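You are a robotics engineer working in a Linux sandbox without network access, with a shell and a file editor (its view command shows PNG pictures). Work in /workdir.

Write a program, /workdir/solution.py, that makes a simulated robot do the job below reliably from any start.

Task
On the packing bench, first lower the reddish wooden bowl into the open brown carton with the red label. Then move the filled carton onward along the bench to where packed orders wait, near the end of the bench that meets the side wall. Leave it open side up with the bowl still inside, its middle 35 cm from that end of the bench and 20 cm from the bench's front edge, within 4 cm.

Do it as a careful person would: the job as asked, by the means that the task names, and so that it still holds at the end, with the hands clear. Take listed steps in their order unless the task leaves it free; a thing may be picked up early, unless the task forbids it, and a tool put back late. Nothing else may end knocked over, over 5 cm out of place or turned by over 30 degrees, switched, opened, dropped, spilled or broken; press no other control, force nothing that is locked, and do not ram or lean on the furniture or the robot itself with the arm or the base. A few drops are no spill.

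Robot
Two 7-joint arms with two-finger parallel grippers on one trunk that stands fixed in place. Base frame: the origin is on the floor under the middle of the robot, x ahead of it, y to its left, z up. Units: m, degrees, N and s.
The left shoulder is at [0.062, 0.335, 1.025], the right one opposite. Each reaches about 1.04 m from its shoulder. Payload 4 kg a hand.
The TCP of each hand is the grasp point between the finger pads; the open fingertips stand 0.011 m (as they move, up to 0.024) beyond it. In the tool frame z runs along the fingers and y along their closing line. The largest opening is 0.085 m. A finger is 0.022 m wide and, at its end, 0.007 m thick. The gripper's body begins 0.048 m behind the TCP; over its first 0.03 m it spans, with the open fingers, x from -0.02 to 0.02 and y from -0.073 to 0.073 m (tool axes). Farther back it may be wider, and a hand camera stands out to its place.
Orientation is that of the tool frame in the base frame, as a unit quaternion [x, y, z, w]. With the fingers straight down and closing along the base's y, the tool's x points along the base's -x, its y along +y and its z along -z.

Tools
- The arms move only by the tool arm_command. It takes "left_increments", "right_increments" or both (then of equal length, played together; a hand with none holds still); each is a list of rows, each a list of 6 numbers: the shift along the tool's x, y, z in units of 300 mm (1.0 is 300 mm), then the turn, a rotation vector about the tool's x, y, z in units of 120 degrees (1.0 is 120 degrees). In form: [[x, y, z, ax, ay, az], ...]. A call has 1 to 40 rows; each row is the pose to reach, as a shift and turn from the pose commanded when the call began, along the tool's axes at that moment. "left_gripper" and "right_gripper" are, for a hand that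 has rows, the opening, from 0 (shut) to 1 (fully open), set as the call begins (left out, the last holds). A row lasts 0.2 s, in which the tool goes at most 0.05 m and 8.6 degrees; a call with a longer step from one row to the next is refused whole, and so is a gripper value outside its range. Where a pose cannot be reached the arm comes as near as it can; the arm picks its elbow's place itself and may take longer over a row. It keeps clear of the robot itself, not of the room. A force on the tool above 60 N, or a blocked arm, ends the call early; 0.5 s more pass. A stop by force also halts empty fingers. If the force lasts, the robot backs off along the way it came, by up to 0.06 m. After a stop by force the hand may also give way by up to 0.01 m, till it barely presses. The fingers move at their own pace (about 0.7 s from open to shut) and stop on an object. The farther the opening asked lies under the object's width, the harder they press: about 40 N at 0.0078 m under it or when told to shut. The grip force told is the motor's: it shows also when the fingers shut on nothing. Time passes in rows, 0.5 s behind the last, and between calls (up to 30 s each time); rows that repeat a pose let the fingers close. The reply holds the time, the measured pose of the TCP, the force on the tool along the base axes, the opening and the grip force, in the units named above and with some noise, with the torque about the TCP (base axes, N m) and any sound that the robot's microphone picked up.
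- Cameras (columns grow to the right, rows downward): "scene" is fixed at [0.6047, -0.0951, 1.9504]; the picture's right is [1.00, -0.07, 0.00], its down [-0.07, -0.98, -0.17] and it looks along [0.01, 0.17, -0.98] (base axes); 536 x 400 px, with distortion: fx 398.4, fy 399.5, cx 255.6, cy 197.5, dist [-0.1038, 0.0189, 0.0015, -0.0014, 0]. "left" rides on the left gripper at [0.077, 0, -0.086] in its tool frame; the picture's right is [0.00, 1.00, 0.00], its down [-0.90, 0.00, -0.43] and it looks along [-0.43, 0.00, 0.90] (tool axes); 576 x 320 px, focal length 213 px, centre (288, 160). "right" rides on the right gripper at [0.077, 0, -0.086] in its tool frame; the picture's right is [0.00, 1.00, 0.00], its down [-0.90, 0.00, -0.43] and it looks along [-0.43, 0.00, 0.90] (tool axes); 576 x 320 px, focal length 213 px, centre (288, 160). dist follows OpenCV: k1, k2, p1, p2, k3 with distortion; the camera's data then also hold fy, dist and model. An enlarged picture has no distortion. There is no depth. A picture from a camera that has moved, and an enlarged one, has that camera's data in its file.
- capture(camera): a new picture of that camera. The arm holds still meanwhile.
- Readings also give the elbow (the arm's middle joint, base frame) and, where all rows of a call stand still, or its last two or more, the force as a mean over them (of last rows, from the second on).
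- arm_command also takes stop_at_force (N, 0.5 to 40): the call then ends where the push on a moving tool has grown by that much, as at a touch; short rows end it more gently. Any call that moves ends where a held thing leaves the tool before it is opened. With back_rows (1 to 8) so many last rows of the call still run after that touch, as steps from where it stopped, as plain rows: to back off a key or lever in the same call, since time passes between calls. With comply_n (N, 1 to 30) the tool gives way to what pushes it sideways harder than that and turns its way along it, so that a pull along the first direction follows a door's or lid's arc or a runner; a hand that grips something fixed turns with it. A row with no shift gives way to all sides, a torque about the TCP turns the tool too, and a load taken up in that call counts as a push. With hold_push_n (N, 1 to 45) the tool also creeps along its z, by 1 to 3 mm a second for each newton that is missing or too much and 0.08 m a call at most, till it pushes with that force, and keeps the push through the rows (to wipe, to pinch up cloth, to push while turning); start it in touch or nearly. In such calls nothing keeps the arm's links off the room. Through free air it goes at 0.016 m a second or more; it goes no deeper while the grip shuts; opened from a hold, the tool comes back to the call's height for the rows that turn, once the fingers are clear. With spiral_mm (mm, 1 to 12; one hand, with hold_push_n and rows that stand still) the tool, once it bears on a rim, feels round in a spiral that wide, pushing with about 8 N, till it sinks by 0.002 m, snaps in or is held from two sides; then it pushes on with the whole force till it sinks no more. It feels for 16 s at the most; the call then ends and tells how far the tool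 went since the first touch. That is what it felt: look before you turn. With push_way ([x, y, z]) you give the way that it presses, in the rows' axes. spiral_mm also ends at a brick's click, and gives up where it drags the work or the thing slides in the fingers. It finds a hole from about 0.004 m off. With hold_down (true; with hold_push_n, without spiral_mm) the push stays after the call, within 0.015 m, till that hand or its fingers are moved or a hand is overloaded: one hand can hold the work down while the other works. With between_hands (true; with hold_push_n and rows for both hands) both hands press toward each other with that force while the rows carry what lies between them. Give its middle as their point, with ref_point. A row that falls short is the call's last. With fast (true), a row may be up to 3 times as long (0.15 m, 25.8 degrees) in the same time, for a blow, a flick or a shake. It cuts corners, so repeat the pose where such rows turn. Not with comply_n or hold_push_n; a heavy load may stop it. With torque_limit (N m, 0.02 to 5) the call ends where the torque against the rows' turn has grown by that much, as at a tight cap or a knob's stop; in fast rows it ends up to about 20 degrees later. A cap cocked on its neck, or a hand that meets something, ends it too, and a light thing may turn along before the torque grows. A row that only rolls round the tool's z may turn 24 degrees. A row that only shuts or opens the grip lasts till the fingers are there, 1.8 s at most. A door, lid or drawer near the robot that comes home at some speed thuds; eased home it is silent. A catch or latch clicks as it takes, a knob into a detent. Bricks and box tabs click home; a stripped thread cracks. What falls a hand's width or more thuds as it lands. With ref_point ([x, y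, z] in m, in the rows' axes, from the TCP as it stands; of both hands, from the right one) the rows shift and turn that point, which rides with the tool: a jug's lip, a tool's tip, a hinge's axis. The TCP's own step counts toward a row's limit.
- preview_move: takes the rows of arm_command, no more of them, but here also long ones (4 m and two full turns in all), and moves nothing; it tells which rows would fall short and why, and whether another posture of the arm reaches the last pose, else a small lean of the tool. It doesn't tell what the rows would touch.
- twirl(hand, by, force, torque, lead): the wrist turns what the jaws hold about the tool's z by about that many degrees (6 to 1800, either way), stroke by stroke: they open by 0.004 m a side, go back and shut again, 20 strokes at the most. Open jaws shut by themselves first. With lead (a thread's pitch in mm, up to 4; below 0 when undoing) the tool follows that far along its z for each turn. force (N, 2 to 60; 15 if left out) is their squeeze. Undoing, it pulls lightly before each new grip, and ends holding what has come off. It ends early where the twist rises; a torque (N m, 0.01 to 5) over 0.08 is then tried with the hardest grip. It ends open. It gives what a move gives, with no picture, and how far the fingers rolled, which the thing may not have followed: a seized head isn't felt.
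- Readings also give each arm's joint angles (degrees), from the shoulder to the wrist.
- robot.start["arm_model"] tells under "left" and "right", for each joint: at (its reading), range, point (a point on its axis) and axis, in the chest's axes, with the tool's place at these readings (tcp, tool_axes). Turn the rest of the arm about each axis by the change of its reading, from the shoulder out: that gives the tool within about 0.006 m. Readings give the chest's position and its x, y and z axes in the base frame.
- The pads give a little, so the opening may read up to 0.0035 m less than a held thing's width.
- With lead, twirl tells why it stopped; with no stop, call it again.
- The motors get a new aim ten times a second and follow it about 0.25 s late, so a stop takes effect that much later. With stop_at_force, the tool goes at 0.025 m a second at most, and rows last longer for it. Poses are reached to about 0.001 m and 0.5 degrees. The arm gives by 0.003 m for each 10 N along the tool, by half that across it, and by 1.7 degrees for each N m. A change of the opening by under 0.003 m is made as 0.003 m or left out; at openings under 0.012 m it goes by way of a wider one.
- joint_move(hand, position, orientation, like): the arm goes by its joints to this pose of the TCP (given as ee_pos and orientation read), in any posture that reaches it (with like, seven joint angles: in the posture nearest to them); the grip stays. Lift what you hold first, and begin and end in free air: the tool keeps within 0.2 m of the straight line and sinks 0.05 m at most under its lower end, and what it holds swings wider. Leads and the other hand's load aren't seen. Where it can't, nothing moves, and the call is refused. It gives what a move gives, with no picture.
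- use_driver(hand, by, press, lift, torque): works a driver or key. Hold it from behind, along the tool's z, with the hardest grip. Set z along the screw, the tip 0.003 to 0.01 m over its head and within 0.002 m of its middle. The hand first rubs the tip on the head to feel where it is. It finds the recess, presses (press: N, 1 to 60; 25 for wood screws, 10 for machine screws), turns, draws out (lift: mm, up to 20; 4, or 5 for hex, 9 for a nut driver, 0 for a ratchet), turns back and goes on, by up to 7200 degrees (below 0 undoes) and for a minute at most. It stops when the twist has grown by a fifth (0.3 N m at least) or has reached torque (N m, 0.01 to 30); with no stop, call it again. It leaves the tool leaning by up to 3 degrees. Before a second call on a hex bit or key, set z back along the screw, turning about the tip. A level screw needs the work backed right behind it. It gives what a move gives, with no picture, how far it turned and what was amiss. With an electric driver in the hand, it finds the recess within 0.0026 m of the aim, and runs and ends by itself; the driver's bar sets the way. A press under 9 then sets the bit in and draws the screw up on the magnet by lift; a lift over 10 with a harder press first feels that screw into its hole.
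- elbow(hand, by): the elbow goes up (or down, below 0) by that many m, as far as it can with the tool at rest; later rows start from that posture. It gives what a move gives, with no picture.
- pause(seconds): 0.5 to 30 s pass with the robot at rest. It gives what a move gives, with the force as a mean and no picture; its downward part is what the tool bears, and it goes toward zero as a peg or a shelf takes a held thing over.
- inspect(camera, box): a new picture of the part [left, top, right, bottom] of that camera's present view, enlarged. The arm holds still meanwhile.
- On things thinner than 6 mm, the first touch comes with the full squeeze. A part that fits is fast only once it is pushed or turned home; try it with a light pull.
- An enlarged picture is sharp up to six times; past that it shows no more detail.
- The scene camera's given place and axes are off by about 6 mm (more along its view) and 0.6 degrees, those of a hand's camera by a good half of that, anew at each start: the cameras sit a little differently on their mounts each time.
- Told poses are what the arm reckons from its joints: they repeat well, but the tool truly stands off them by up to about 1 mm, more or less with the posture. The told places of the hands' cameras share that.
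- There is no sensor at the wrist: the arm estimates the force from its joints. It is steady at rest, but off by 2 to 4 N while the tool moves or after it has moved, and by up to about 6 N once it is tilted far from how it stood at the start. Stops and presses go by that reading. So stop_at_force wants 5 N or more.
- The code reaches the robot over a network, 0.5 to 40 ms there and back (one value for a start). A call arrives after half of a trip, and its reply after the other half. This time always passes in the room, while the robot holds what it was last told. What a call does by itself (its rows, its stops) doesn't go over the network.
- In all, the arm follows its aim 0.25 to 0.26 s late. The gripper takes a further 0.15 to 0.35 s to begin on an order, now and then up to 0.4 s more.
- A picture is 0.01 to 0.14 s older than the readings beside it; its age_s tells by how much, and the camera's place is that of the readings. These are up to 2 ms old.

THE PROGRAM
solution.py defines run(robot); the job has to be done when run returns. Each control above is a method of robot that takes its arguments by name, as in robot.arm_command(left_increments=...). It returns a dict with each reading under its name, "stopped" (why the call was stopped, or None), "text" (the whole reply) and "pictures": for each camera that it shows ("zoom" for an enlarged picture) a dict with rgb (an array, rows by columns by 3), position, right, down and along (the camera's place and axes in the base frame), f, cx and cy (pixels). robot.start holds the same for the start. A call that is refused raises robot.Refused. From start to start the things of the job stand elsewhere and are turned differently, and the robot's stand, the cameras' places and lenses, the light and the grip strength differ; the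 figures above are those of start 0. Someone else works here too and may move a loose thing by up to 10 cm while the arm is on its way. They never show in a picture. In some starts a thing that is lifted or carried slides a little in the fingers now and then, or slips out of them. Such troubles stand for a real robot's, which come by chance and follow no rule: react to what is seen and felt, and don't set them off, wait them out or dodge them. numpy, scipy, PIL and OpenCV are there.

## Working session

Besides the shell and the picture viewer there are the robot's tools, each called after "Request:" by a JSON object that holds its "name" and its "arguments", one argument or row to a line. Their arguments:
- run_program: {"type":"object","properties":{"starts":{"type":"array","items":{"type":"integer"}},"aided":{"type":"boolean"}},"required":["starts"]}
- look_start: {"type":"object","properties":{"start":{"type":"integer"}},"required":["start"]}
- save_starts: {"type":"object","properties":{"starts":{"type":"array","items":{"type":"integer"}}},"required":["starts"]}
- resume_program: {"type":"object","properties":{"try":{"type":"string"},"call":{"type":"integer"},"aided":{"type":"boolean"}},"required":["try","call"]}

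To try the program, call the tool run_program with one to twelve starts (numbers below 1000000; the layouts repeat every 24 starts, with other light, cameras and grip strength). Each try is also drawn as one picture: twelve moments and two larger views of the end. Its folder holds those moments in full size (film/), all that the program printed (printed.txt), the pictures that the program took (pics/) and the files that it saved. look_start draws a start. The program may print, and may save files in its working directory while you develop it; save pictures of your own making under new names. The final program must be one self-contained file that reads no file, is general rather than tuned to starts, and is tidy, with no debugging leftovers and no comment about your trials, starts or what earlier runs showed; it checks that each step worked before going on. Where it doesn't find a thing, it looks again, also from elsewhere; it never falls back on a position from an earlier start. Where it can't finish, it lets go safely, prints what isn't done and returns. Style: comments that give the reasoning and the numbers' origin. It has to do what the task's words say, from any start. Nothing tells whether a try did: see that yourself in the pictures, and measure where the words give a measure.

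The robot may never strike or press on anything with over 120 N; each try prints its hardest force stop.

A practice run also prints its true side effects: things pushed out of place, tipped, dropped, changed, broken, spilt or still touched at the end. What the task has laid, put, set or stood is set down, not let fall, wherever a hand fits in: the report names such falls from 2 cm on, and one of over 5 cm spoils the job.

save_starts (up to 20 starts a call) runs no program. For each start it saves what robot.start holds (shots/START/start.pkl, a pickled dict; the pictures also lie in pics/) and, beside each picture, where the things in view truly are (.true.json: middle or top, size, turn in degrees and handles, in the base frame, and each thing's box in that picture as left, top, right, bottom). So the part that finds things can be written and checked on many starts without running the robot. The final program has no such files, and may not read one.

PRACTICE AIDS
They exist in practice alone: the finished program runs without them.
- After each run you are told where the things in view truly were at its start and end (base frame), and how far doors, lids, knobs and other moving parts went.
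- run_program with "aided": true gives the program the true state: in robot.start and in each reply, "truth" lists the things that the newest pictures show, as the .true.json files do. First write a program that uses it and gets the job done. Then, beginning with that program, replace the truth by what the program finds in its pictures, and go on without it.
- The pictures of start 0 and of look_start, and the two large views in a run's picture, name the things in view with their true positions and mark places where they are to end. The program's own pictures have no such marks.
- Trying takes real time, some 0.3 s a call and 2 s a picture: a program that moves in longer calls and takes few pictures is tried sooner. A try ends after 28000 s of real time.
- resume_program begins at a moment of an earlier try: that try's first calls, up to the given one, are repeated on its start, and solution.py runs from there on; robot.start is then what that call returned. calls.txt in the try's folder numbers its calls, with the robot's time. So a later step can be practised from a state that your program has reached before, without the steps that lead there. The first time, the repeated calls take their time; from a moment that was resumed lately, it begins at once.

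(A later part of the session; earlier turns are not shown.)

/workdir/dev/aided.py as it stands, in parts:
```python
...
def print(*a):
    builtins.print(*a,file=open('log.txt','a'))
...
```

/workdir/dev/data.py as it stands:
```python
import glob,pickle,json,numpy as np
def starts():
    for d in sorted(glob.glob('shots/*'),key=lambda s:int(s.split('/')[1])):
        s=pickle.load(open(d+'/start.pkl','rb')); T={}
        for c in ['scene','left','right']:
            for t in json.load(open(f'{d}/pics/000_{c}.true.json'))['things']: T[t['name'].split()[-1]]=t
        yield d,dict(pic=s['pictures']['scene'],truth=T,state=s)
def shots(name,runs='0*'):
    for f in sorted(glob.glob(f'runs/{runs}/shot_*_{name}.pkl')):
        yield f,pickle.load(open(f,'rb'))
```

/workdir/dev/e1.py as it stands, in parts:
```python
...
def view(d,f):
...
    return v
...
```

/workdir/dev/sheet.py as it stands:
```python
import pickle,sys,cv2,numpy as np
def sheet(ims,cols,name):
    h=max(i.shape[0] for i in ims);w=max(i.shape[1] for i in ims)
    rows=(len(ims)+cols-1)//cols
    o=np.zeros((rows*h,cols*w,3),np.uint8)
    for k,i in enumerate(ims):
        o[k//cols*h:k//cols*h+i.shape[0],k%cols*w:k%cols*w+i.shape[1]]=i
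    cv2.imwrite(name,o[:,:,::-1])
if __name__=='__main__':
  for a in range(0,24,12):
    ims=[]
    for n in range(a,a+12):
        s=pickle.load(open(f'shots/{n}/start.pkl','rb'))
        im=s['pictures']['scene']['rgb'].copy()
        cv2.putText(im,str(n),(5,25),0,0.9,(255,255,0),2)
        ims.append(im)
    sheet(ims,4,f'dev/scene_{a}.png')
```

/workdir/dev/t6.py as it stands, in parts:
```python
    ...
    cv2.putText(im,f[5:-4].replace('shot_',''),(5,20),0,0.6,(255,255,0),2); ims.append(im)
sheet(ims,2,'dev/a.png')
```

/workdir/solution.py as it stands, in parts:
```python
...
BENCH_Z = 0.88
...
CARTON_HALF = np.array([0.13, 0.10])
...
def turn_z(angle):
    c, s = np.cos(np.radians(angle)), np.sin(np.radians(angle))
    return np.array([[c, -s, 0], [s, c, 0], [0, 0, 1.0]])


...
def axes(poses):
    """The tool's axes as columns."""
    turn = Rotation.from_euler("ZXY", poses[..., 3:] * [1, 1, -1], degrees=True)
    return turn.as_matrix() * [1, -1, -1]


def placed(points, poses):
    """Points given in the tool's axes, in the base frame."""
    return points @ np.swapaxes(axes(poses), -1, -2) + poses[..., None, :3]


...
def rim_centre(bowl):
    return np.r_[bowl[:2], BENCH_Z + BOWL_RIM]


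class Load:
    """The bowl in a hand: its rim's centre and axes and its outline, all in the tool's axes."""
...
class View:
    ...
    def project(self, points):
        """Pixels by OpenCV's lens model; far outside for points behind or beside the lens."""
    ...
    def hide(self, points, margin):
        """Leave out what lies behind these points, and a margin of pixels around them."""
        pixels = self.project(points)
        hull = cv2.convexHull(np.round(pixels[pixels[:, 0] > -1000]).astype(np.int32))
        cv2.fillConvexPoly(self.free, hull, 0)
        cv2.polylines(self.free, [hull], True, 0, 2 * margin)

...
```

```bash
        """The colours at an array of points, smoothed over blur (m), and whether each is in sight."""
        sigma = max(blur / self.pixel_size(points[..., 2].mean()), 0.3)
        colour = cv2.GaussianBlur(self.colour, (0, 0), sigma)
        pixels = self.project(points).astype(np.float32)
        values = cv2.remap(colour, pixels, None, cv2.INTER_LINEAR, borderMode=cv2.BORDER_REPLICATE)
        return values, cv2.remap(self.free, pixels, None, cv2.INTER_NEAREST).astype(np.float32)


def grid(centre, z, half, grain, yaw=0.0):
    """A level square of points, along the axes of that yaw."""
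    steps = np.arange(-int(half / grain), int(half / grain) + 1) * grain
    turn = turn_z(yaw)
    return np.r_[centre[:2], z] + steps[:, None, None] * turn[:, 0] + steps[:, None] * turn[:, 1]


def ahead(image, axis, cells):
    """For each cell, the value that many cells farther along the axis."""
    return np.roll(image, -round(cells), axis)


def ramp(value, full):
    return np.clip(value / full, 0, 1)


def match_outline(view, sides, evidence, guess, radius, trials, grain, probe):
    """The place near a guess where a level outline of straight sides fits the picture best.

    A side is (axis across it, outward sign, offset, from, to). Each trial is a yaw and a
    height. evidence rates from 0 to 1 the colours on a side and a probe's length to either
    side of it. Returns the place, the length of outline found along each axis, and the share
    that this is of the length in sight.
    """
    half = radius + np.abs([side[2:] for side in sides]).max() + probe + 2 * grain
    best_score, best = -np.inf, None
    for yaw, z in trials:
        points = grid(guess, z, half, grain, yaw)
        values, free = view.sample(points, 0.4 * grain)
        found, shown = np.zeros((2, 2) + free.shape, np.float32)
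        for axis, sign, offset, start, end in sides:
            out = sign * probe / grain
            seen = free * ahead(free, axis, out) * ahead(free, axis, -out)
            proof = seen * evidence(ahead(values, axis, -out), values, ahead(values, axis, out))
            cells = int((end - start) / grain) | 1
            for total, layer in ((found, proof), (shown, seen)):
                sums = cv2.boxFilter(layer, -1, (1, cells) if axis else (cells, 1), normalize=False)
                sums = ahead(sums, 1 - axis, (start + end) / 2 / grain)
                total[axis] += grain * ahead(sums, axis, offset / grain)
        # Outline that is in sight but not there counts against a place; along a direction that
        # the picture leaves open, the slight pull toward the guess decides.
        off = np.linalg.norm(points[..., :2] - guess[:2], axis=-1)
        score = np.where(off <= radius, found.sum(0) - 0.4 * shown.sum(0) - 0.1 * off, -np.inf)
        i, j = np.unravel_index(np.argmax(score), score.shape)
        if score[i, j] > best_score:
            share = found[:, i, j].sum() / max(shown[:, i, j].sum(), grain)
            best_score, best = score[i, j], (np.r_[points[i, j, :2], yaw], found[:, i, j], share)
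    return best


def bench_edge(inside, on, outside):
    """Yellow wood (over 0.2; grey is near 0) beside something half as bright or much greyer."""
    fall = inside - outside
    return ramp(inside[..., 2] - 0.16, 0.06) * np.maximum(ramp(fall[..., 0], 0.8), ramp(fall[..., 2], 0.12))


def carton_rim(inside, on, outside):
    """A cardboard line, 12 % brighter than the wall within and brighter or redder than its outside."""
    inner, outer = on - inside, on - outside
    cardboard = ramp(on[..., 2] - 0.14, 0.06) * ramp(inside[..., 2] - 0.12, 0.06)
    stands_out = np.maximum(outer[..., 0], 0) / 0.15 + outer[..., 1] / 0.05
    return cardboard * (ramp(inner[..., 0], 0.12) + ramp(stands_out, 1)) / 2


def find_corner(view, guess, radius):
    """The bench's front corner at the side wall, with x into the bench and y along it, or None."""
    sides = [(0, -1, 0, 0, 0.5), (1, -1, 0, 0, 0.3)]
    trials = [(yaw, BENCH_Z) for yaw in np.linspace(-15, 15, 21)]
    rough, _, _ = match_outline(view, sides, bench_edge, guess, radius, trials, 0.005, 0.005)
    trials = [(rough[2] + yaw, BENCH_Z) for yaw in np.linspace(-1.5, 1.5, 11)]
    place, found, share = match_outline(view, sides, bench_edge, rough, 0.012, trials, 0.0015, 0.0015)
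    return place if share > 0.5 and found.min() > 0.06 else None


def find_carton(view, guess, radius):
    """The carton's place, from the lit top edges of its walls, or None."""
    sides = [(axis, sign, sign * (CARTON_HALF[axis] - CARD / 2), -CARTON_HALF[1 - axis], CARTON_HALF[1 - axis])
             for axis in (0, 1) for sign in (-1, 1)]
    trials = [(yaw, CARTON_TOP) for yaw in range(0, 180, 3)]
    rough, _, _ = match_outline(view, sides, carton_rim, guess, radius, trials, 0.004, 0.008)
    # A camera may sit 1 cm off along its view, which changes the rim's size in the picture
    # just as another height would; so the height is fitted as well.
    trials = [(rough[2] + yaw, CARTON_TOP + dz)
              for dz in (0, -0.003, 0.003, -0.006, 0.006, -0.01, 0.01) for yaw in np.linspace(-3, 3, 7)]
    probe = max(CARD, 2.5 * view.pixel_size(CARTON_TOP))
    place, found, share = match_outline(view, sides, carton_rim, rough, 0.02, trials, probe / 3, probe)
    return place if share > 0.55 and found.sum() > 0.15 else None


def fit_rim(view, centre, frame, spans, freedom):
    """Fit the bowl's rim to where redness ends, searching each of the spans around it in turn.

    freedom is how far the centre (3 lengths) and the axes (2 angles in radians) are likely to be
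    from those given. Returns the centre and the axes, or None if no such rim shows.
    """
    spokes = ring(1.0, 0.0, 90)
    eye = view.picture["position"]

    def rim(change):
        return centre + frame @ change[:3], frame @ Rotation.from_rotvec([*change[3:], 0]).as_matrix()

    def misses(change, rays):
        middle, turned = rim(change)
        depths = (middle - eye) @ turned[:, 2] / (rays @ turned[:, 2])
        return np.linalg.norm(eye + depths[:, None] * rays - middle, axis=1) - BOWL_RADIUS

    def misfit(change, rays):
        # Cauchy's loss at 1.5 mm, about a pixel, lets stray edges count for little.
        off = misses(change, rays) / 0.0015
        return np.r_[np.sign(off) * np.sqrt(np.log1p(off ** 2)), 2.5 * change / freedom]

    change = np.zeros(5)
    for span in spans:
        middle, turned = rim(change)
        radii = BOWL_RADIUS + np.arange(-span - 0.003, span + 0.003, 0.0005)
        points = middle + radii[:, None] * (spokes @ turned.T)[:, None]
        values, free = view.sample(points)
        red = cv2.blur(values[..., 1], (5, 1))
        fall = (red[:, :-12] - red[:, 12:]) * free[:, :-12] * free[:, 12:]      # over 6 mm
        peaks = cv2.blur(fall, (5, 1)).argmax(1)
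        edged = np.flatnonzero(fall[np.arange(len(spokes)), peaks] > 0.04)
        if len(edged) < len(spokes) / 4:
            return None
        rays = points[edged, peaks[edged] + 6] - eye
        change = least_squares(misfit, change, args=(rays,)).x
    on_rim = (np.abs(misses(change, rays)) < 0.003).sum()
    in_sight = free[:, len(radii) // 2].sum()
    return rim(change) if on_rim > max(len(spokes) / 4, 0.5 * in_sight) else None


def find_bowl(view, guess, radius):
    """The place of the bowl, on the bench or in the carton: a red disc of its size. Or None."""
    grain = 0.004
    points = grid(guess, BENCH_Z + BOWL_RIM, radius + BOWL_RADIUS + 0.02, grain)
    values, free = view.sample(points, 0.6 * grain)
    layers = np.dstack([values[..., 1], free])
    score = np.zeros(free.shape)
    for dx, dy, _ in ring(1 / grain, 0, 32):
        inner, outer = (ahead(ahead(layers, 0, r * dx), 1, r * dy) for r in BOWL_RADIUS + np.array([-0.01, 0.01]))
        step = np.clip((inner[..., 0] - outer[..., 0]) / 0.08, -0.5, 1)
        score += (step - 0.4) * inner[..., 1] * outer[..., 1]
    score[np.linalg.norm(points[..., :2] - guess[:2], axis=-1) > radius] = -np.inf
    rough = points[np.unravel_index(np.argmax(score), score.shape)]
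    # It stands level, at a height that is as sure as the camera's place.
    rim = fit_rim(view, rough, np.eye(3), (0.014, 0.006), np.array([1, 1, 0.005, 1e-4, 1e-4]))
    return None if rim is None else np.r_[rim[0][:2], 0]


def find_load(view, pose, load):
    """The held bowl as the picture shows it, if it has slid by more than the camera's error."""
    rim = fit_rim(view, pose[:3] + axes(pose) @ load.centre, axes(pose) @ load.frame,
                  (0.03, 0.02, 0.012, 0.006), np.array([0.02, 0.02, 0.02, 0.3, 0.3]))
    if rim is None:
        return load
    seen = Load(pose, *rim)
    return seen if np.linalg.norm(seen.points - load.points, axis=1).max() > 0.016 else load


# ---------------------------------------------------------------------------- planning
# Costs are sums of squares, each scaled so that 1 is a mild drawback; np.inf rules a choice out.

LEAST_GAP = 0.008                   # to the carton's walls: just over the cameras' error


def strain(poses, hand):
    """How near the worst of these poses takes the arm, elbow up, to its limits."""
    w = wrist(poses, hand)
    stretch = np.linalg.norm(w, axis=-1)
    azimuth = np.arctan2(w[:, 1], w[:, 0])
    cosine = (stretch ** 2 + FOREARM ** 2 - UPPER_ARM ** 2) / (2 * stretch * FOREARM)
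    rise = np.arcsin(w[:, 2] / stretch) - np.arccos(np.clip(cosine, -1, 1))
    forearm = np.column_stack([np.cos(rise) * np.cos(azimuth), np.cos(rise) * np.sin(azimuth), np.sin(rise)])
    bend = np.degrees(np.arccos(np.clip((forearm * axes(poses)[..., 2]).sum(-1), -1, 1)))
    roll = np.abs(wrap(poses[:, 3] - np.degrees(azimuth)))
    # The limits lie inside the joints' ranges; a nearly straight wrist is singular.
    if stretch.max() > REACH or bend.max() > 110 or roll.max() > 120:
        return np.inf
    excess = np.maximum([(stretch - 0.68) / 0.04, (bend - 95) / 15, (30 - bend) / 15, roll / 120], 0)
    return (excess ** 2).sum(0).max()


def cheapest(options):
    """The possible ones of these (cost, ...) tuples, best first."""
    return sorted((option for option in options if option[0] < np.inf), key=lambda option: option[0])


def rate_bowl_grip(bowl, carton, hand, heading, side, lean):
    """Cost and pose of a pinch on one side of the bowl, with the pads flat on its flaring wall."""
    grip = facing(np.r_[bowl[:2], BENCH_Z, heading, side * BOWL_FLARE, lean], hand)
    # The shut pads have their middle 12 mm beyond the TCP.
    grip[:3] += turn_z(heading) @ [0, -side * BOWL_WALL[0], BOWL_WALL[1]] - 0.012 * axes(grip)[:, 2]
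    load = Load(grip, rim_centre(bowl))
    hover, lifted = backed(grip), load.over_carton(grip, hand)
    cost = strain(np.array([grip, hover, lifted]), hand)
    if cost == np.inf:
        return cost, grip
    way_in = np.vstack([np.linspace(load.over_carton(hover, hand), hover, 6), np.linspace(hover, grip, 6)])
    gap_in = wall_gap(placed(HAND_WIDE, way_in), carton)
    gap_out = wall_gap(placed(np.vstack([HAND_NARROW, load.points]), np.linspace(grip, lifted, 8)), carton)
    # A bowl that stands against the carton may leave with the gap that it has.
    gap_now = wall_gap(placed(load.points, grip), carton)
    if gap_in < LEAST_GAP or gap_out < min(LEAST_GAP, gap_now - CARD):
        return np.inf, grip
    return cost + (max(0.035 - gap_in, 0) / 0.012) ** 2 + (lean / 50) ** 2, grip


def plan_bowl_grips(bowl, carton, hand, leans):
    """The best grip for each side and lean. Leaning adds reach, but widens the hand in the carton."""
    grips = []
    for side in (-1, 1):
        for lean in leans:
            grips += cheapest(rate_bowl_grip(bowl, carton, hand, heading, side, lean)
                              for heading in range(-180, 180, 10))[:1]
    return cheapest(grips)


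def rate_lowering(carton, load, angles):
    """Cost and pose for standing the bowl on the carton's floor with the hand at these angles."""
    pose = load.at_height(np.r_[carton[:2], 0, angles], BENCH_Z + CARD)
    both = np.vstack([HAND_NARROW, load.points])
    inside = local(placed(both, pose), carton)
    inside = inside[inside[:, 2] < CARTON_TOP + 0.012, :2]
    middle = (inside.max(0) + inside.min(0)) / 2
    room = CARTON_HALF - CARD - np.ptp(inside, axis=0) / 2
    # Past 25 degrees the released bowl would drop, not rock, onto its foot.
    if room.min() < LEAST_GAP or load.slant(pose) > 25:
        return np.inf, pose
    # Centre hand and bowl together; room beyond 25 mm a side goes to centring the bowl.
    spare = np.maximum(room - 0.025, 0)
    bowl = local(placed(load.centre[None], pose), carton)[0, :2]
    shift = np.clip(-bowl, -middle - spare, -middle + spare)
    pose = facing(shifted(pose, turn_z(carton[2]) @ [*shift, 0]), "left")
    way = np.linspace(load.over_carton(pose, "left"), pose, 12)
    cost = strain(way[[0, -1]], "left")
    gap = wall_gap(placed(both, way), carton) if cost < np.inf else 0
    if gap < LEAST_GAP:
        return np.inf, pose
    return cost + (max(0.022 - gap, 0) / 0.004) ** 2 + (load.slant(pose) / BOWL_FLARE) ** 2, pose


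def plan_lowering(carton, load, grip):
    """Ways to set the bowl in. The hand is brought upright, by up to all its tilt, to pass the walls."""
    return cheapest(rate_lowering(carton, load, (heading, grip[4] * part, grip[5] + more))
                    for heading in range(-120, 120, 6) for part in (2 / 3, 1 / 3, 0) for more in (-12, 0, 12))


def plan_set_aside(bowl, carton, corner, hand, grip):
    """Poses that stand the bowl clear of the carton near its place, the nearer the left arm the better."""
    both = np.vstack([HAND_WIDE, Load(grip, rim_centre(bowl)).points])
    options = []
    for shift in grid(np.zeros(2), 0, 0.13, 0.04).reshape(-1, 3):
        pose = shifted(grip, shift)
        on_bench = local(bowl + shift, corner)[0] > BOWL_RADIUS + 0.03
        if on_bench and wall_gap(placed(both, np.array([pose, backed(pose)])), carton) > 0.03:
            options.append((strain(pose[None], hand) + apart(bowl + shift, SHOULDER["left"]) / 0.04, pose))
    return cheapest(options)


def slide_way(grip, carton, target, turn):
    """The grip's way as the carton goes straight to the target; it turns only once it is under way."""
    return np.array([carried(grip, carton, np.r_[carton[:2] + t * (target - carton)[:2],
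                                                 carton[2] + turn * max(t - 0.2, 0) / 0.8])
                     for t in np.linspace(0, 1, 6)])


def plan_slide(carton, target):
    """(cost, grip, turn) for pinching a wall and sliding the carton to the target in one go."""
    travel = (target - carton)[:2] / max(apart(target, carton), 0.1)
    options = []
    for wall in range(4):
        normal = carton[2] + 90 * wall
        out, along = np.roll(CARTON_HALF, wall)
        for offset in np.linspace(-1, 1, 5) * (along - 0.05):       # 5 cm keeps the hand off the corners
            lever = turn_z(normal)[:2, :2] @ [out - CARD / 2, offset]
            twist = lever[0] * travel[1] - lever[1] * travel[0]     # the arm of friction about the pinch
            for heading in (normal - 90, normal + 90):
                for lean in (0, 15, 30, 42):
                    # The pads reach 3 cm down the wall, which leaves 2 cm to the bowl's rim.
                    grip = facing(np.r_[carton[:2] + lever, CARTON_TOP - 0.012 + lean / 7000, heading, 0, lean], "left")
                    if strain(np.array([grip, backed(grip)]), "left") == np.inf:
                        continue
                    for turn in (0, -15, 15, -30, 30, -45, 45, -60):
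                        way = slide_way(grip, carton, target, turn)
                        cost = strain(np.vstack([backed(grip), way, backed(way[-1])]), "left")
                        options.append((cost + (turn / 25) ** 2 + (twist / 0.12) ** 2 + (lean / 60) ** 2, grip, turn))
    return cheapest(options)


# ---------------------------------------------------------------------------- moving

class Arm:
    """One arm with its hand and camera."""

    def __init__(self, robot, hand):
        self.robot, self.hand = robot, hand
        self.mirror = 1 if hand == "right" else -1      # the arms' joints count opposite ways
        self.readings = robot.start
        self.load = None

    def read(self, name):
        return self.readings[f"{self.hand}_{name}"]

    @property
    def pose(self):
        """The measured pose; the last joint tells which way round the heading is to be counted."""
        position = np.array(self.read("ee_pos"), float)
        tool = Rotation.from_quat(self.read("orientation")).as_matrix()
        heading, tilt, lean = Rotation.from_matrix(tool * [1, -1, -1]).as_euler("ZXY", degrees=True)
        rolled = bearing(position, self.hand) + self.mirror * self.read("joint angles")[6]
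        return np.r_[position, rolled + wrap(heading - rolled), tilt, -lean]

    def is_at(self, pose, within=0.012):
        error = self.pose - pose
        return np.linalg.norm(error[:3]) < within and np.abs(wrap(error[3:])).max() < 4

    def rows(self, poses):
        now = self.pose
        shifts = (poses[:, :3] - now[:3]) @ axes(now) / SHIFT_UNIT
        turns = Rotation.from_matrix(axes(now).T @ axes(poses)).as_rotvec(degrees=True) / TURN_UNIT
        return {f"{self.hand}_increments": np.hstack([shifts, turns]).tolist()}

    def between(self, way, step):
        """Even steps from here through these poses; 200 degrees count as 1 m, as near the rows' limits."""
        way = np.vstack([self.pose, way])
        legs = np.diff(way, axis=0)
        lengths = np.maximum(np.linalg.norm(legs[:, :3], axis=1), np.abs(legs[:, 3:]).sum(1) / 200)
        marks = np.r_[0, np.cumsum(lengths + 1e-6)]
        at = np.linspace(0, marks[-1], int(np.ceil(marks[-1] / step)) + 1)[1:]
        return np.column_stack([np.interp(at, marks, column) for column in way.T])

    def command(self, poses, **options):
        self.readings = self.robot.arm_command(**self.rows(poses), **options)
        if self.read("gripper_width") < EMPTY:
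            self.load = None

    def move(self, way, step=FREE_STEP, **options):
        """Go through these poses; False if the move was stopped or fell short."""
        poses = self.between(way, step)
        per_call = min(40, 0.8 / step)                  # and so under half a turn in one call
        for part in np.array_split(poses, int(np.ceil(len(poses) / per_call))):
            self.command(part, **options)
            if self.readings["stopped"] or not self.is_at(part[-1]):
                return False
        return True

    def fingers(self, opening):
        """Set the opening and let the fingers settle; True if they have something between them."""
        self.command(np.array([self.pose] * 3), **{f"{self.hand}_gripper": opening / FULLY_OPEN})
        return self.read("gripper_width") > opening + EMPTY

    def swing(self, pose):
        """Go by the joints, in free air, to the posture that the plans count on: elbow up, wrist square."""
        toward = bearing(pose, self.hand)
        like = [self.mirror * toward, 25, 0, 65, 0, 75, self.mirror * (pose[3] - toward)]
        try:
            self.readings = self.robot.joint_move(hand=self.hand, position=pose[:3].tolist(), like=like,
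                                                  orientation=Rotation.from_matrix(axes(pose)).as_quat().tolist())
        except self.robot.Refused:
            return self.move([pose])
        return self.is_at(pose)

    def unfold(self):
        """From the folded or the resting pose to one before the bench's edge, 19 cm over the carton."""
        if not self.swing(np.array([0.52, -0.26 * self.mirror, 1.18, 9 * self.mirror, 0, 5])):
            raise Unfinished(f"the {self.hand} arm does not unfold")

    def travel(self, pose, **options):
        """Rise till hand and load clear the carton, then go to a pose that is at least as clear."""
        start = self.pose
        if self.load:
            start[2] = max(start[2], self.load.over_carton(start, self.hand)[2])
        else:
            start[2] = max(start[2], CARTON_TOP + 0.05)     # the tips are 25 mm beyond the TCP
        way = pulled_in(np.linspace(start, pose, 8), self.hand)
        return self.move(way, CARRY_STEP if self.load else FREE_STEP, **options)

    def rest(self):
        """Draw back beside the trunk, clear of the bench, the other arm and the scene camera."""
        return self.travel(np.array([0.40, -0.33 * self.mirror, 1.17, 0, 0, 20]))

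    def hover_over(self, place):
        """Put the camera 0.38 m over the bench, below the cabinets, and 7 cm short of a place.

        The lean of 25 degrees makes it look straight down, and the open fingers hide little.
        """
        toward = bearing(place, self.hand)
        pose = np.array([0, 0, 0, toward, 0, 25])
        pose[:3] = np.r_[place[:2], BENCH_Z] + turn_z(toward) @ [-0.07, 0, 0.38] - axes(pose) @ HAND_CAMERA
        pose = pulled_in(pose, self.hand)
        arrived = self.travel(pose, **{f"{self.hand}_gripper": 1.0})
        # The arm picks its own elbow's place; once that has wandered, joints near their ends.
        if not arrived or abs(self.read("joint angles")[2]) > 45:
            self.swing(pose)

    def look(self):
        view = View(self.robot.capture(camera=self.hand)["pictures"][self.hand])
        for part in finger_parts(self.read("gripper_width")):
            view.hide(placed(part, self.pose), 5)
        return view

    def set_down(self, pose):
        """Lower the bowl to stand at this pose, let go and rise; it stays held if it is stopped early."""
        above = self.load.over_carton(pose, self.hand)
        # Aiming 4 mm lower makes sure of the touch. Within 15 mm, a stop is the floor under a
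        # bowl that has sagged in the fingers; a wall would stop it 6 cm higher.
        self.move([above], CARRY_STEP)
        if self.load:
            self.move([shifted(pose, [0, 0, -0.004])], TOUCH_STEP, stop_at_force=TOUCH_FORCE)
        if self.load and self.pose[2] < pose[2] + 0.015:
            self.fingers(RELEASED)
            self.load = None
        self.move([above], SLIDE_STEP)


# ---------------------------------------------------------------------------- the job

class Job:
    def __init__(self, robot):
        self.robot = robot
        self.left, self.right = Arm(robot, "left"), Arm(robot, "right")
        self.corner = self.carton = self.bowl = None
        self.tried = Counter()

    def find_bench(self):
        """Measure the corner at the side wall, on the robot's right, till two viewpoints agree."""
        self.right.unfold()
        corners = []
        # All of these keep the hand 15 cm and more from a wall that clears the robot's shoulder.
        for pose in ([0.67, -0.27, 1.15, 0, 0, 17], [0.60, -0.29, 1.17, -20, 0, 12],
                     [0.62, -0.22, 1.17, 15, -15, 15], [0.52, -0.28, 1.18, 0, -10, 20]):
            self.right.travel(np.array(pose))
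            seen = find_corner(self.right.look(), self.right.pose[:2] + [0, -0.25], 0.25)
            if seen is None:
                continue
            twins = [other for other in corners if apart(beside(other, GOAL), beside(seen, GOAL)) < SAME_PLACE]
            if twins:
                self.corner = (twins[0] + seen) / 2
                self.right.rest()
                return
            corners.append(seen)
        raise Unfinished("the bench's corner is not found")

    def in_scene(self, find, reply):
        """Search the whole bench in the scene camera's picture, which is good to about 2 cm."""
        return find(View(reply["pictures"]["scene"]), beside(self.corner, BENCH_SIZE / 2), BENCH_SIZE[1] / 2)

    def guesses(self, find, last):
        """Where to look: where the thing was last seen, where the scene camera has it, all along the bench."""
        if last is not None:
            yield last
        self.left.rest()
        seen = self.in_scene(find, self.robot.capture(camera="scene"))
        self.left.unfold()
        if seen is not None:
            yield seen
        for along in (0.95, 0.65, 0.35):
            yield beside(self.corner, (0.22, along))

    def locate(self, name, find, last):
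        """Measure a thing from straight above, where the hand camera's errors count least."""
        for guess in self.guesses(find, last):
            for _ in range(3):
                self.left.hover_over(guess)
                seen = find(self.left.look(), guess, 0.25)
                if seen is None:
                    break
                if apart(seen, guess) < 2 * SAME_PLACE:
                    return seen
                guess = seen
        raise Unfinished(f"the {name} is not found")

    def survey(self):
        self.carton = self.locate("carton", find_carton, self.carton)
        self.bowl = self.locate("bowl", find_bowl, self.bowl)

    def choose(self, options):
        """The best (cost, grip, ...) of these, with a grip the less welcome the oftener it was tried."""
        def key(option):
            return tuple(np.round(option[1] / [0.05, 0.05, 1, 30, 10, 10]))

        best = min(options, key=lambda option: option[0] + 2 * self.tried[key(option)])
        self.tried[key(best)] += 1
        return best[1:]

    def pinch(self, arm, grip, find, place):
        """Shut the fingers on a wall of the thing at this place.

        Returns the grip and the place as corrected from near by, or None, with the hand empty
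        and drawn back, if the thing is no longer there or the fingers miss it.
        """
        hover = backed(grip)
        high = np.r_[hover[:2], max(hover[2], CARTON_TOP + 0.09), hover[3:]]
        if not (arm.travel(high, **{f"{arm.hand}_gripper": ROUND_WALL / FULLY_OPEN})
                and arm.move([hover], CARRY_STEP)):
            return None
        seen = find(arm.look(), place, STRAY)
        if seen is None or apart(carried(grip, place, seen), grip) > SAME_PLACE:
            print("It is no longer where it was; looking again.")
            return None
        grip = carried(grip, place, seen)
        arm.move([backed(grip), grip], TOUCH_STEP, stop_at_force=TOUCH_FORCE)
        # From so near the thing is not always made out; then the fingers alone tell.
        again = find(arm.look(), seen, STRAY)
        stayed = again is None or apart(again, seen) < SAME_PLACE
        if arm.is_at(grip, 0.008) and stayed and arm.fingers(0):
            return grip, seen
        print("The fingers did not get the wall; looking again.")
        arm.fingers(ROUND_WALL)
        arm.move([backed(grip)], SLIDE_STEP)
        return None

    def take_bowl(self, arm, grip):
        """Pinch the bowl and lift it; returns the grip, or None if the hand stays empty."""
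        pinched = self.pinch(arm, grip, find_bowl, self.bowl)
        if pinched is None:
            return None
        grip, self.bowl = pinched
        arm.load = Load(grip, rim_centre(self.bowl))
        arm.move([arm.load.over_carton(grip, arm.hand)], CARRY_STEP)
        if arm.load is None:
            print("The bowl slipped out of the fingers.")
            return None
        return grip

    def lower_bowl(self, grip):
        """Bring the held bowl over the carton, check both from there, and set it in."""
        arm = self.left
        for _ in range(4):
            options = plan_lowering(self.carton, arm.load, grip) if arm.load else []
            if not options:
                return
            pose, = self.choose(options)
            above = arm.load.over_carton(pose, arm.hand)
            planned_load, planned_carton = arm.load, self.carton
            # The bowl hides much of the carton; 8 cm higher the camera sees more of it.
            for viewpoint in (above, shifted(above, [0, 0, 0.08])):
                arm.travel(viewpoint)
                if arm.load is None:
                    print("The bowl slipped out of the fingers.")
                    return
                view = arm.look()
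                arm.load = find_load(view, arm.pose, arm.load)
                view.hide(placed(arm.load.points, arm.pose), 10)
                seen = find_carton(view, self.carton, STRAY)
                if seen is not None:
                    break
            else:
                return
            self.carton = seen
            corrected = carried(pose, planned_carton, seen)
            if arm.load is planned_load and apart(corrected, pose) < SAME_PLACE:
                arm.set_down(corrected)

    def set_aside(self, arm, grip):
        """Stand the held bowl on the bench again, where the left arm has it easier."""
        for _, pose in plan_set_aside(self.bowl, self.carton, self.corner, arm.hand, grip)[:3]:
            if arm.load:
                arm.travel(arm.load.over_carton(pose, arm.hand))
            if arm.load:
                self.bowl = np.r_[placed(arm.load.centre[None], pose)[0, :2], 0]
                arm.set_down(arm.load.at_height(pose, BENCH_Z))
        if arm.load:
            raise Unfinished("there is no room to put the bowl down")

    def fetch_bowl(self):
        """Bring a bowl nearer that is out of easy reach, with whichever arm gets to it."""
        for arm, other in ((self.left, self.right), (self.right, self.left)):
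            options = plan_bowl_grips(self.bowl, self.carton, arm.hand, (20, 32, 44, 56))
            if options:
                break
        else:
            raise Unfinished("the bowl is out of reach")
        if arm is self.right:
            other.rest()
            arm.unfold()
        grip = self.take_bowl(arm, *self.choose(options))
        if grip is not None:
            self.set_aside(arm, grip)
        if arm is self.right:
            arm.rest()
            other.unfold()

    def transfer_bowl(self):
        """One attempt at getting the bowl into the carton, or at bringing the two within reach."""
        grips = plan_bowl_grips(self.bowl, self.carton, "left", (20, 32, 44))
        options = [(cost + lowering[0], grip) for cost, grip in grips
                   for lowering in plan_lowering(self.carton, Load(grip, rim_centre(self.bowl)), grip)[:1]]
        if options:
            grip = self.take_bowl(self.left, *self.choose(options))
            if grip is not None:
                self.lower_bowl(grip)
            if self.left.load:
                self.set_aside(self.left, grip)
        elif len(grips) < 3:
            self.fetch_bowl()
        else:
            # Grips abound, so it is the carton that stands too far back for the hand to go in.
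            self.slide_carton(beside(self.corner, (GOAL[0], local(self.carton, self.corner)[1])))

    def slide_carton(self, target):
        """One attempt at sliding the carton to a target, or half the way if one grip will not do."""
        options = plan_slide(self.carton, target)
        if not options:
            target = (target + self.carton) / 2
            options = plan_slide(self.carton, target)
        if not options:
            raise Unfinished("the carton is out of reach")
        arm = self.left
        grip, turn = self.choose(options)
        pinched = self.pinch(arm, grip, find_carton, self.carton)
        if pinched is None:
            return
        grip, carton = pinched
        if not arm.move(slide_way(grip, carton, target, turn)[1:], SLIDE_STEP):
            print("The slide ended early.")
        # Where it should be by now is only the place to look next.
        turned = arm.pose[3] - grip[3]
        lever = turn_z(turned)[:2, :2] @ (carton[:2] - grip[:2])
        self.carton = np.r_[arm.pose[:2] + lever, carton[2] + turned]
        self.bowl = self.carton if is_packed(self.bowl, carton) else self.bowl
        arm.fingers(ROUND_WALL)
        arm.move([backed(arm.pose)], CARRY_STEP)

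    def do(self):
        """Look, do the first thing that is not yet done, and look again, till both steps hold."""
        self.find_bench()
        goal = beside(self.corner, GOAL)
        self.carton, self.bowl = (self.in_scene(find, self.robot.start) for find in (find_carton, find_bowl))
        self.left.unfold()
        for attempts_left in range(2 * ATTEMPTS, -1, -1):
            self.survey()
            packed, off = is_packed(self.bowl, self.carton), apart(self.carton, goal)
            if packed and off < GOAL_TOLERANCE:
                print(f"Done: the bowl is in the carton, which stands {100 * off:.1f} cm from its place.")
                return
            if attempts_left == 0:
                raise Unfinished("no attempt has worked")
            if packed:
                self.slide_carton(goal)
            else:
                self.transfer_bowl()

    def undone(self):
        if self.bowl is not None and self.carton is not None and is_packed(self.bowl, self.carton):
            return "The bowl is in the carton, but the carton is not at its place"
        return "The bowl is not in the carton, and the carton is not at its place"

    def clear_hands(self):
        """Lower what is still held till it is borne, let go, and draw both hands back."""
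        for arm in (self.left, self.right):
            if arm.load:
                arm.move([arm.load.at_height(arm.pose, BENCH_Z)], TOUCH_STEP, stop_at_force=TOUCH_FORCE)
            if arm.read("gripper_width") < RELEASED - EMPTY:
                arm.fingers(RELEASED)
                arm.load = None
            arm.rest()


def run(robot):
    job = Job(robot)
    try:
        job.do()
    except (Unfinished, robot.Refused) as problem:
        print(f"{job.undone()}: {problem}.")
    try:
        job.clear_hands()
    except robot.Refused as problem:
        print(f"The hands are not drawn back: {problem}.")
EOF
cat > dev/e1.py <<'EOF'
import sys,time; sys.path.insert(0,'dev'); sys.path.insert(0,'.')
from solution import *
from data import *
np.set_printoptions(precision=2,suppress=True,linewidth=200)
def view(d,f):
    v=View(d['pic']); s=d.get('state')
    for h in ('left','right'):
        if f.endswith(h+'.pkl'):
            a=Arm(type('R',(),dict(start=s)),h)
            for part in finger_parts(a.read('gripper_width')): v.hide(placed(part,a.pose),5)
    return v
def report(name,rows,lim):
    miss=[r[0] for r in rows if r[1] is None]; rows=[r for r in rows if r[1] is not None]
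    A=np.array([r[1] for r in rows])
    print(name,len(A),'miss',miss,'\n  mean',A.mean(0),'sd',A.std(0),'min',A.min(0),'max',A.max(0))
    for f,a in rows:
        if np.hypot(*a[:2])>lim or abs(a[2])>2.5: print('    ',f,a)
def err(p,t,mod=180):
    return None if p is None else np.r_[(p[:2]-t[:2])*1e3,wrap(p[2]-t[2],mod)]
B=lambda T:np.r_[T['bowl']['centre'][:2],0]
C=lambda T:np.r_[T['carton']['centre'][:2],T['carton']['yaw']]
if __name__=='__main__':
    t=time.time()
    if 's' in sys.argv[1]:
        rb=[];rc=[]
        for f,d in starts():
            v=View(d['pic']);T=d['truth']; mid=np.r_[T.get('bench',dict(top=[0.88,0.13]))['top'][:2],0]
            rb.append((f,err(find_bowl(v,mid,0.68),B(T)))); rc.append((f,err(find_carton(v,mid,0.68),C(T))))
        report('scene bowl',rb,25); report('scene carton',rc,25); print(time.time()-t)
    if 'b' in sys.argv[1]:
      for name in ['high_left','hover_left','gripped_left','look_left','final_left']:
        report('bowl '+name,[(f,err(find_bowl(view(d,f),B(d['truth'])+[0.05,-0.04,0],0.14),B(d['truth']))) for f,d in shots(name) if 'bowl' in d['truth']],9)
    if 'c' in sys.argv[1]:
      for name in ['above_left','look_left','chover_left','cgripped_left','final_left']:
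        rows=[]
        for f,d in shots(name):
            T=d['truth']; v=view(d,f)
            if name=='above_left' and T['bowl']['centre'][2]>1:
                p=d['pose']; side=1 if (axes(p).T@(T['bowl']['centre']-p[:3]))[1]<0 else -1
                g=np.r_[0,0,BENCH_Z,0,side*21,p[5]]; g[:3]+=np.array([0,-side*0.068,0.037])-0.012*axes(g)[:,2]
                load=Load(g,rim_centre(np.zeros(3))); l2=find_load(v,p,load)
                if l2 is not load: print('slid',f)
                v.hide(placed(l2.points,p),10)
            rows.append((f,err(find_carton(v,C(T)+[0.004,-0.004,0],0.14),C(T))))
        report('carton '+name,rows,9); print(time.time()-t)
EOF
python3 dev/e1.py sbc
```

```text
scene bowl 40 miss [] 
  mean [4.16 0.24 0.  ] sd [7.28 8.14 0.  ] min [-10.74 -13.     0.  ] max [22.37 16.89  0.  ]
scene carton 40 miss [] 
  mean [0.13 0.25 0.12] sd [6.74 7.26 0.56] min [-16.33 -12.31  -1.  ] max [15.14 14.7   1.  ]
97.29606032371521
bowl high_left 31 miss [] 
  mean [-0.31 -0.08  0.  ] sd [2.31 2.78 0.  ] min [-4.44 -4.69  0.  ] max [4.55 6.56 0.  ]
bowl hover_left 30 miss [] 
  mean [-0.98 -0.22  0.  ] sd [2.98 3.59 0.  ] min [ -8.54 -10.78   0.  ] max [4.61 9.42 0.  ]
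     runs/010_start18/shot_02_hover_left.pkl [-7.63  9.42  0.  ]
     runs/010_start24/shot_02_hover_left.pkl [  4.61 -10.78   0.  ]
bowl gripped_left 24 miss [] 
  mean [-1.3   0.27  0.  ] sd [2.36 3.   0.  ] min [-5.8  -2.96  0.  ] max [ 2.91 10.    0.  ]
     runs/010_start13/shot_03_gripped_left.pkl [-2.88 10.    0.  ]
bowl look_left 24 miss [] 
  mean [0.37 1.72 0.  ] sd [2.58 4.04 0.  ] min [-4.37 -5.57  0.  ] max [ 5.87 13.47  0.  ]
     runs/010_start14/shot_09_look_left.pkl [ 2.4  13.47  0.  ]
bowl final_left 23 miss ['runs/010_start17/shot_14_final_left.pkl'] 
  mean [0.26 0.86 0.  ] sd [2.97 2.4  0.  ] min [-4.11 -4.84  0.  ] max [6.02 5.35 0.  ]
slid runs/009_start1/shot_05_above_left.pkl
carton above_left 21 miss ['runs/009_start1/shot_05_above_left.pkl', 'runs/009_start4/shot_05_above_left.pkl', 'runs/010_start18/shot_09_above_left.pkl'] 
  mean [ 0.62 -0.73  0.05] sd [2.9  3.25 0.58] min [-2.93 -9.74 -1.  ] max [8.12 5.68 1.  ]
     runs/009_start11/shot_05_above_left.pkl [ 0.49 -9.74  0.  ]
     runs/010_start24/shot_09_above_left.pkl [ 8.12 -4.36  0.  ]
122.02205491065979
carton look_left 24 miss [] 
  mean [-0.57  0.18 -0.04] sd [2.32 2.73 0.35] min [-3.98 -7.17 -1.  ] max [3.86 4.85 1.  ]
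146.31427192687988
carton chover_left 24 miss [] 
  mean [-0.09 -0.26  0.12] sd [2.18 2.18 0.44] min [-5.12 -4.24 -1.  ] max [4.82 4.85 1.  ]
169.3598301410675
carton cgripped_left 17 miss ['runs/008_start0/shot_12_cgripped_left.pkl', 'runs/009_start11/shot_12_cgripped_left.pkl', 'runs/009_start6/shot_12_cgripped_left.pkl', 'runs/009_start7/shot_16_cgripped_left.pkl', 'runs/009_start9/shot_12_cgripped_left.pkl', 'runs/010_start21/shot_12_cgripped_left.pkl', 'runs/010_start23/shot_12_cgripped_left.pkl'] 
  mean [ 17.08  -7.81 -15.71] sd [20.84 15.6  34.24] min [ -0.19 -40.67 -90.  ] max [68.93 23.67  2.  ]
     runs/009_start10/shot_12_cgripped_left.pkl [ 20.11 -10.46  -1.  ]
     runs/009_start3/shot_12_cgripped_left.pkl [ 68.93 -22.74 -90.  ]
     runs/010_start13/shot_12_cgripped_left.pkl [  3.2  -40.59 -90.  ]
     runs/010_start14/shot_12_cgripped_left.pkl [ 20.05 -11.19   0.  ]
     runs/010_start15/shot_12_cgripped_left.pkl [-0.19 23.67  0.  ]
     runs/010_start17/shot_12_cgripped_left.pkl [14.1   6.26 -1.  ]
     runs/010_start19/shot_12_cgripped_left.pkl [ 39.96 -18.48   1.  ]
     runs/010_start22/shot_12_cgripped_left.pkl [ 48.03 -40.67 -89.  ]
     runs/010_start24/shot_16_cgripped_left.pkl [50.67  0.07  2.  ]
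192.10180759429932
carton final_left 24 miss [] 
  mean [-0.54  0.5   0.04] sd [3.02 2.22 0.35] min [-5.85 -4.   -1.  ] max [5.26 4.49 1.  ]
210.5275685787201
```

```bash
cd /workdir && cat > dev/e2.py <<'EOF'
import sys; sys.path.insert(0,'dev')
from e1 import *
import solution as S
from sheet import sheet
def rect(c,z=0.99,h=CARTON_HALF-0.002):
    P=np.array([[h[0],h[1],0],[-h[0],h[1],0],[-h[0],-h[1],0],[h[0],-h[1],0],[h[0],h[1],0]])
    P=np.vstack([np.linspace(a,b,20) for a,b in zip(P[:-1],P[1:])])
    return P@turn_z(c[2]).T+[c[0],c[1],z]
def draw(im,v,P,col,k):
    for p in v.project(P):
        if p[0]>-999: cv2.circle(im,(int((p[0]+.5)*k),int((p[1]+.5)*k)),1,col,-1)
mo=S.match_outline; last=[]
def spy(*a):
    r=mo(*a); last.append(r); return r
S.match_outline=spy
if __name__=='__main__':
  ims=[]
  for pat in sys.argv[1:]:
   for f in sorted(glob.glob(pat)):
    d=pickle.load(open(f,'rb'));T=d['truth']; v=view(d,f)
    p=d['pose']; side=1 if (axes(p).T@(T['bowl']['centre']-p[:3]))[1]<0 else -1
    g=np.r_[0,0,BENCH_Z,0,side*21,p[5]]; g[:3]+=np.array([0,-side*0.068,0.037])-0.012*axes(g)[:,2]
    load=Load(g,rim_centre(np.zeros(3))); l2=find_load(v,p,load); v.hide(placed(l2.points,p),10)
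    c=find_carton(v,C(T)+[0.004,-0.004,0],0.14); print(f,last[-2:],C(T))
    k=1.6; rgb=d['pic']['rgb'].copy(); rgb[v.free==0]=rgb[v.free==0]*0.7
    im=cv2.resize(rgb,None,fx=k,fy=k,interpolation=cv2.INTER_CUBIC)
    draw(im,v,rect(C(T)),(0,255,0),k); draw(im,v,rect(last[-1][0]),(255,0,255),k); draw(im,v,placed(l2.points[-32:],p),(0,255,255),k)
    cv2.putText(im,f[5:-4].replace('shot_',''),(5,20),0,0.6,(255,255,0),2); ims.append(im)
  sheet(ims,2,'dev/a.png')
EOF
python3 dev/e2.py runs/009_start1/shot_05_above_left.pkl runs/009_start4/shot_05_above_left.pkl runs/010_start18/shot_09_above_left.pkl runs/009_start11/shot_05_above_left.pkl runs/010_start24/shot_09_above_left.pkl runs/009_start2/shot_05_above_left.pkl
```

```text
runs/009_start1/shot_05_above_left.pkl [(array([0.85, 0.15, 0.  ]), array([0.01, 0.02], dtype=float32), np.float32(0.6490953)), (array([ 0.86,  0.15, -2.  ]), array([0.01, 0.06], dtype=float32), np.float32(0.9106363))] [  0.85   0.16 177.  ]
runs/009_start4/shot_05_above_left.pkl [(array([  0.83,   0.36, 174.  ]), array([0.07, 0.09], dtype=float32), np.float32(0.51918703)), (array([  0.82,   0.36, 177.  ]), array([0.05, 0.08], dtype=float32), np.float32(0.44134766))] [  0.8    0.33 131.  ]
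runs/010_start18/shot_09_above_left.pkl [(array([ 0.87,  0.27, 27.  ]), array([0.01, 0.01], dtype=float32), np.float32(0.5344248)), (array([ 0.86,  0.27, 29.  ]), array([0.01, 0.02], dtype=float32), np.float32(0.84866047))] [ 0.86  0.27 29.  ]
runs/009_start11/shot_05_above_left.pkl [(array([ 0.68,  0.23, 69.  ]), array([0.13, 0.12], dtype=float32), np.float32(0.9049794)), (array([ 0.68,  0.22, 70.  ]), array([0.14, 0.15], dtype=float32), np.float32(0.94625413))] [   0.68    0.23 -110.  ]
runs/010_start24/shot_09_above_left.pkl [(array([ 0.71,  0.28, 84.  ]), array([0.15, 0.12], dtype=float32), np.float32(0.8818451)), (array([ 0.72,  0.27, 85.  ]), array([0.15, 0.16], dtype=float32), np.float32(0.91847956))] [  0.71   0.28 -95.  ]
runs/009_start2/shot_05_above_left.pkl [(array([ 0.8 ,  0.31, 15.  ]), array([0.03, 0.09], dtype=float32), np.float32(0.7838148)), (array([ 0.81,  0.32, 16.  ]), array([0.04, 0.16], dtype=float32), np.float32(0.9567638))] [ 0.81  0.32 16.  ]
```

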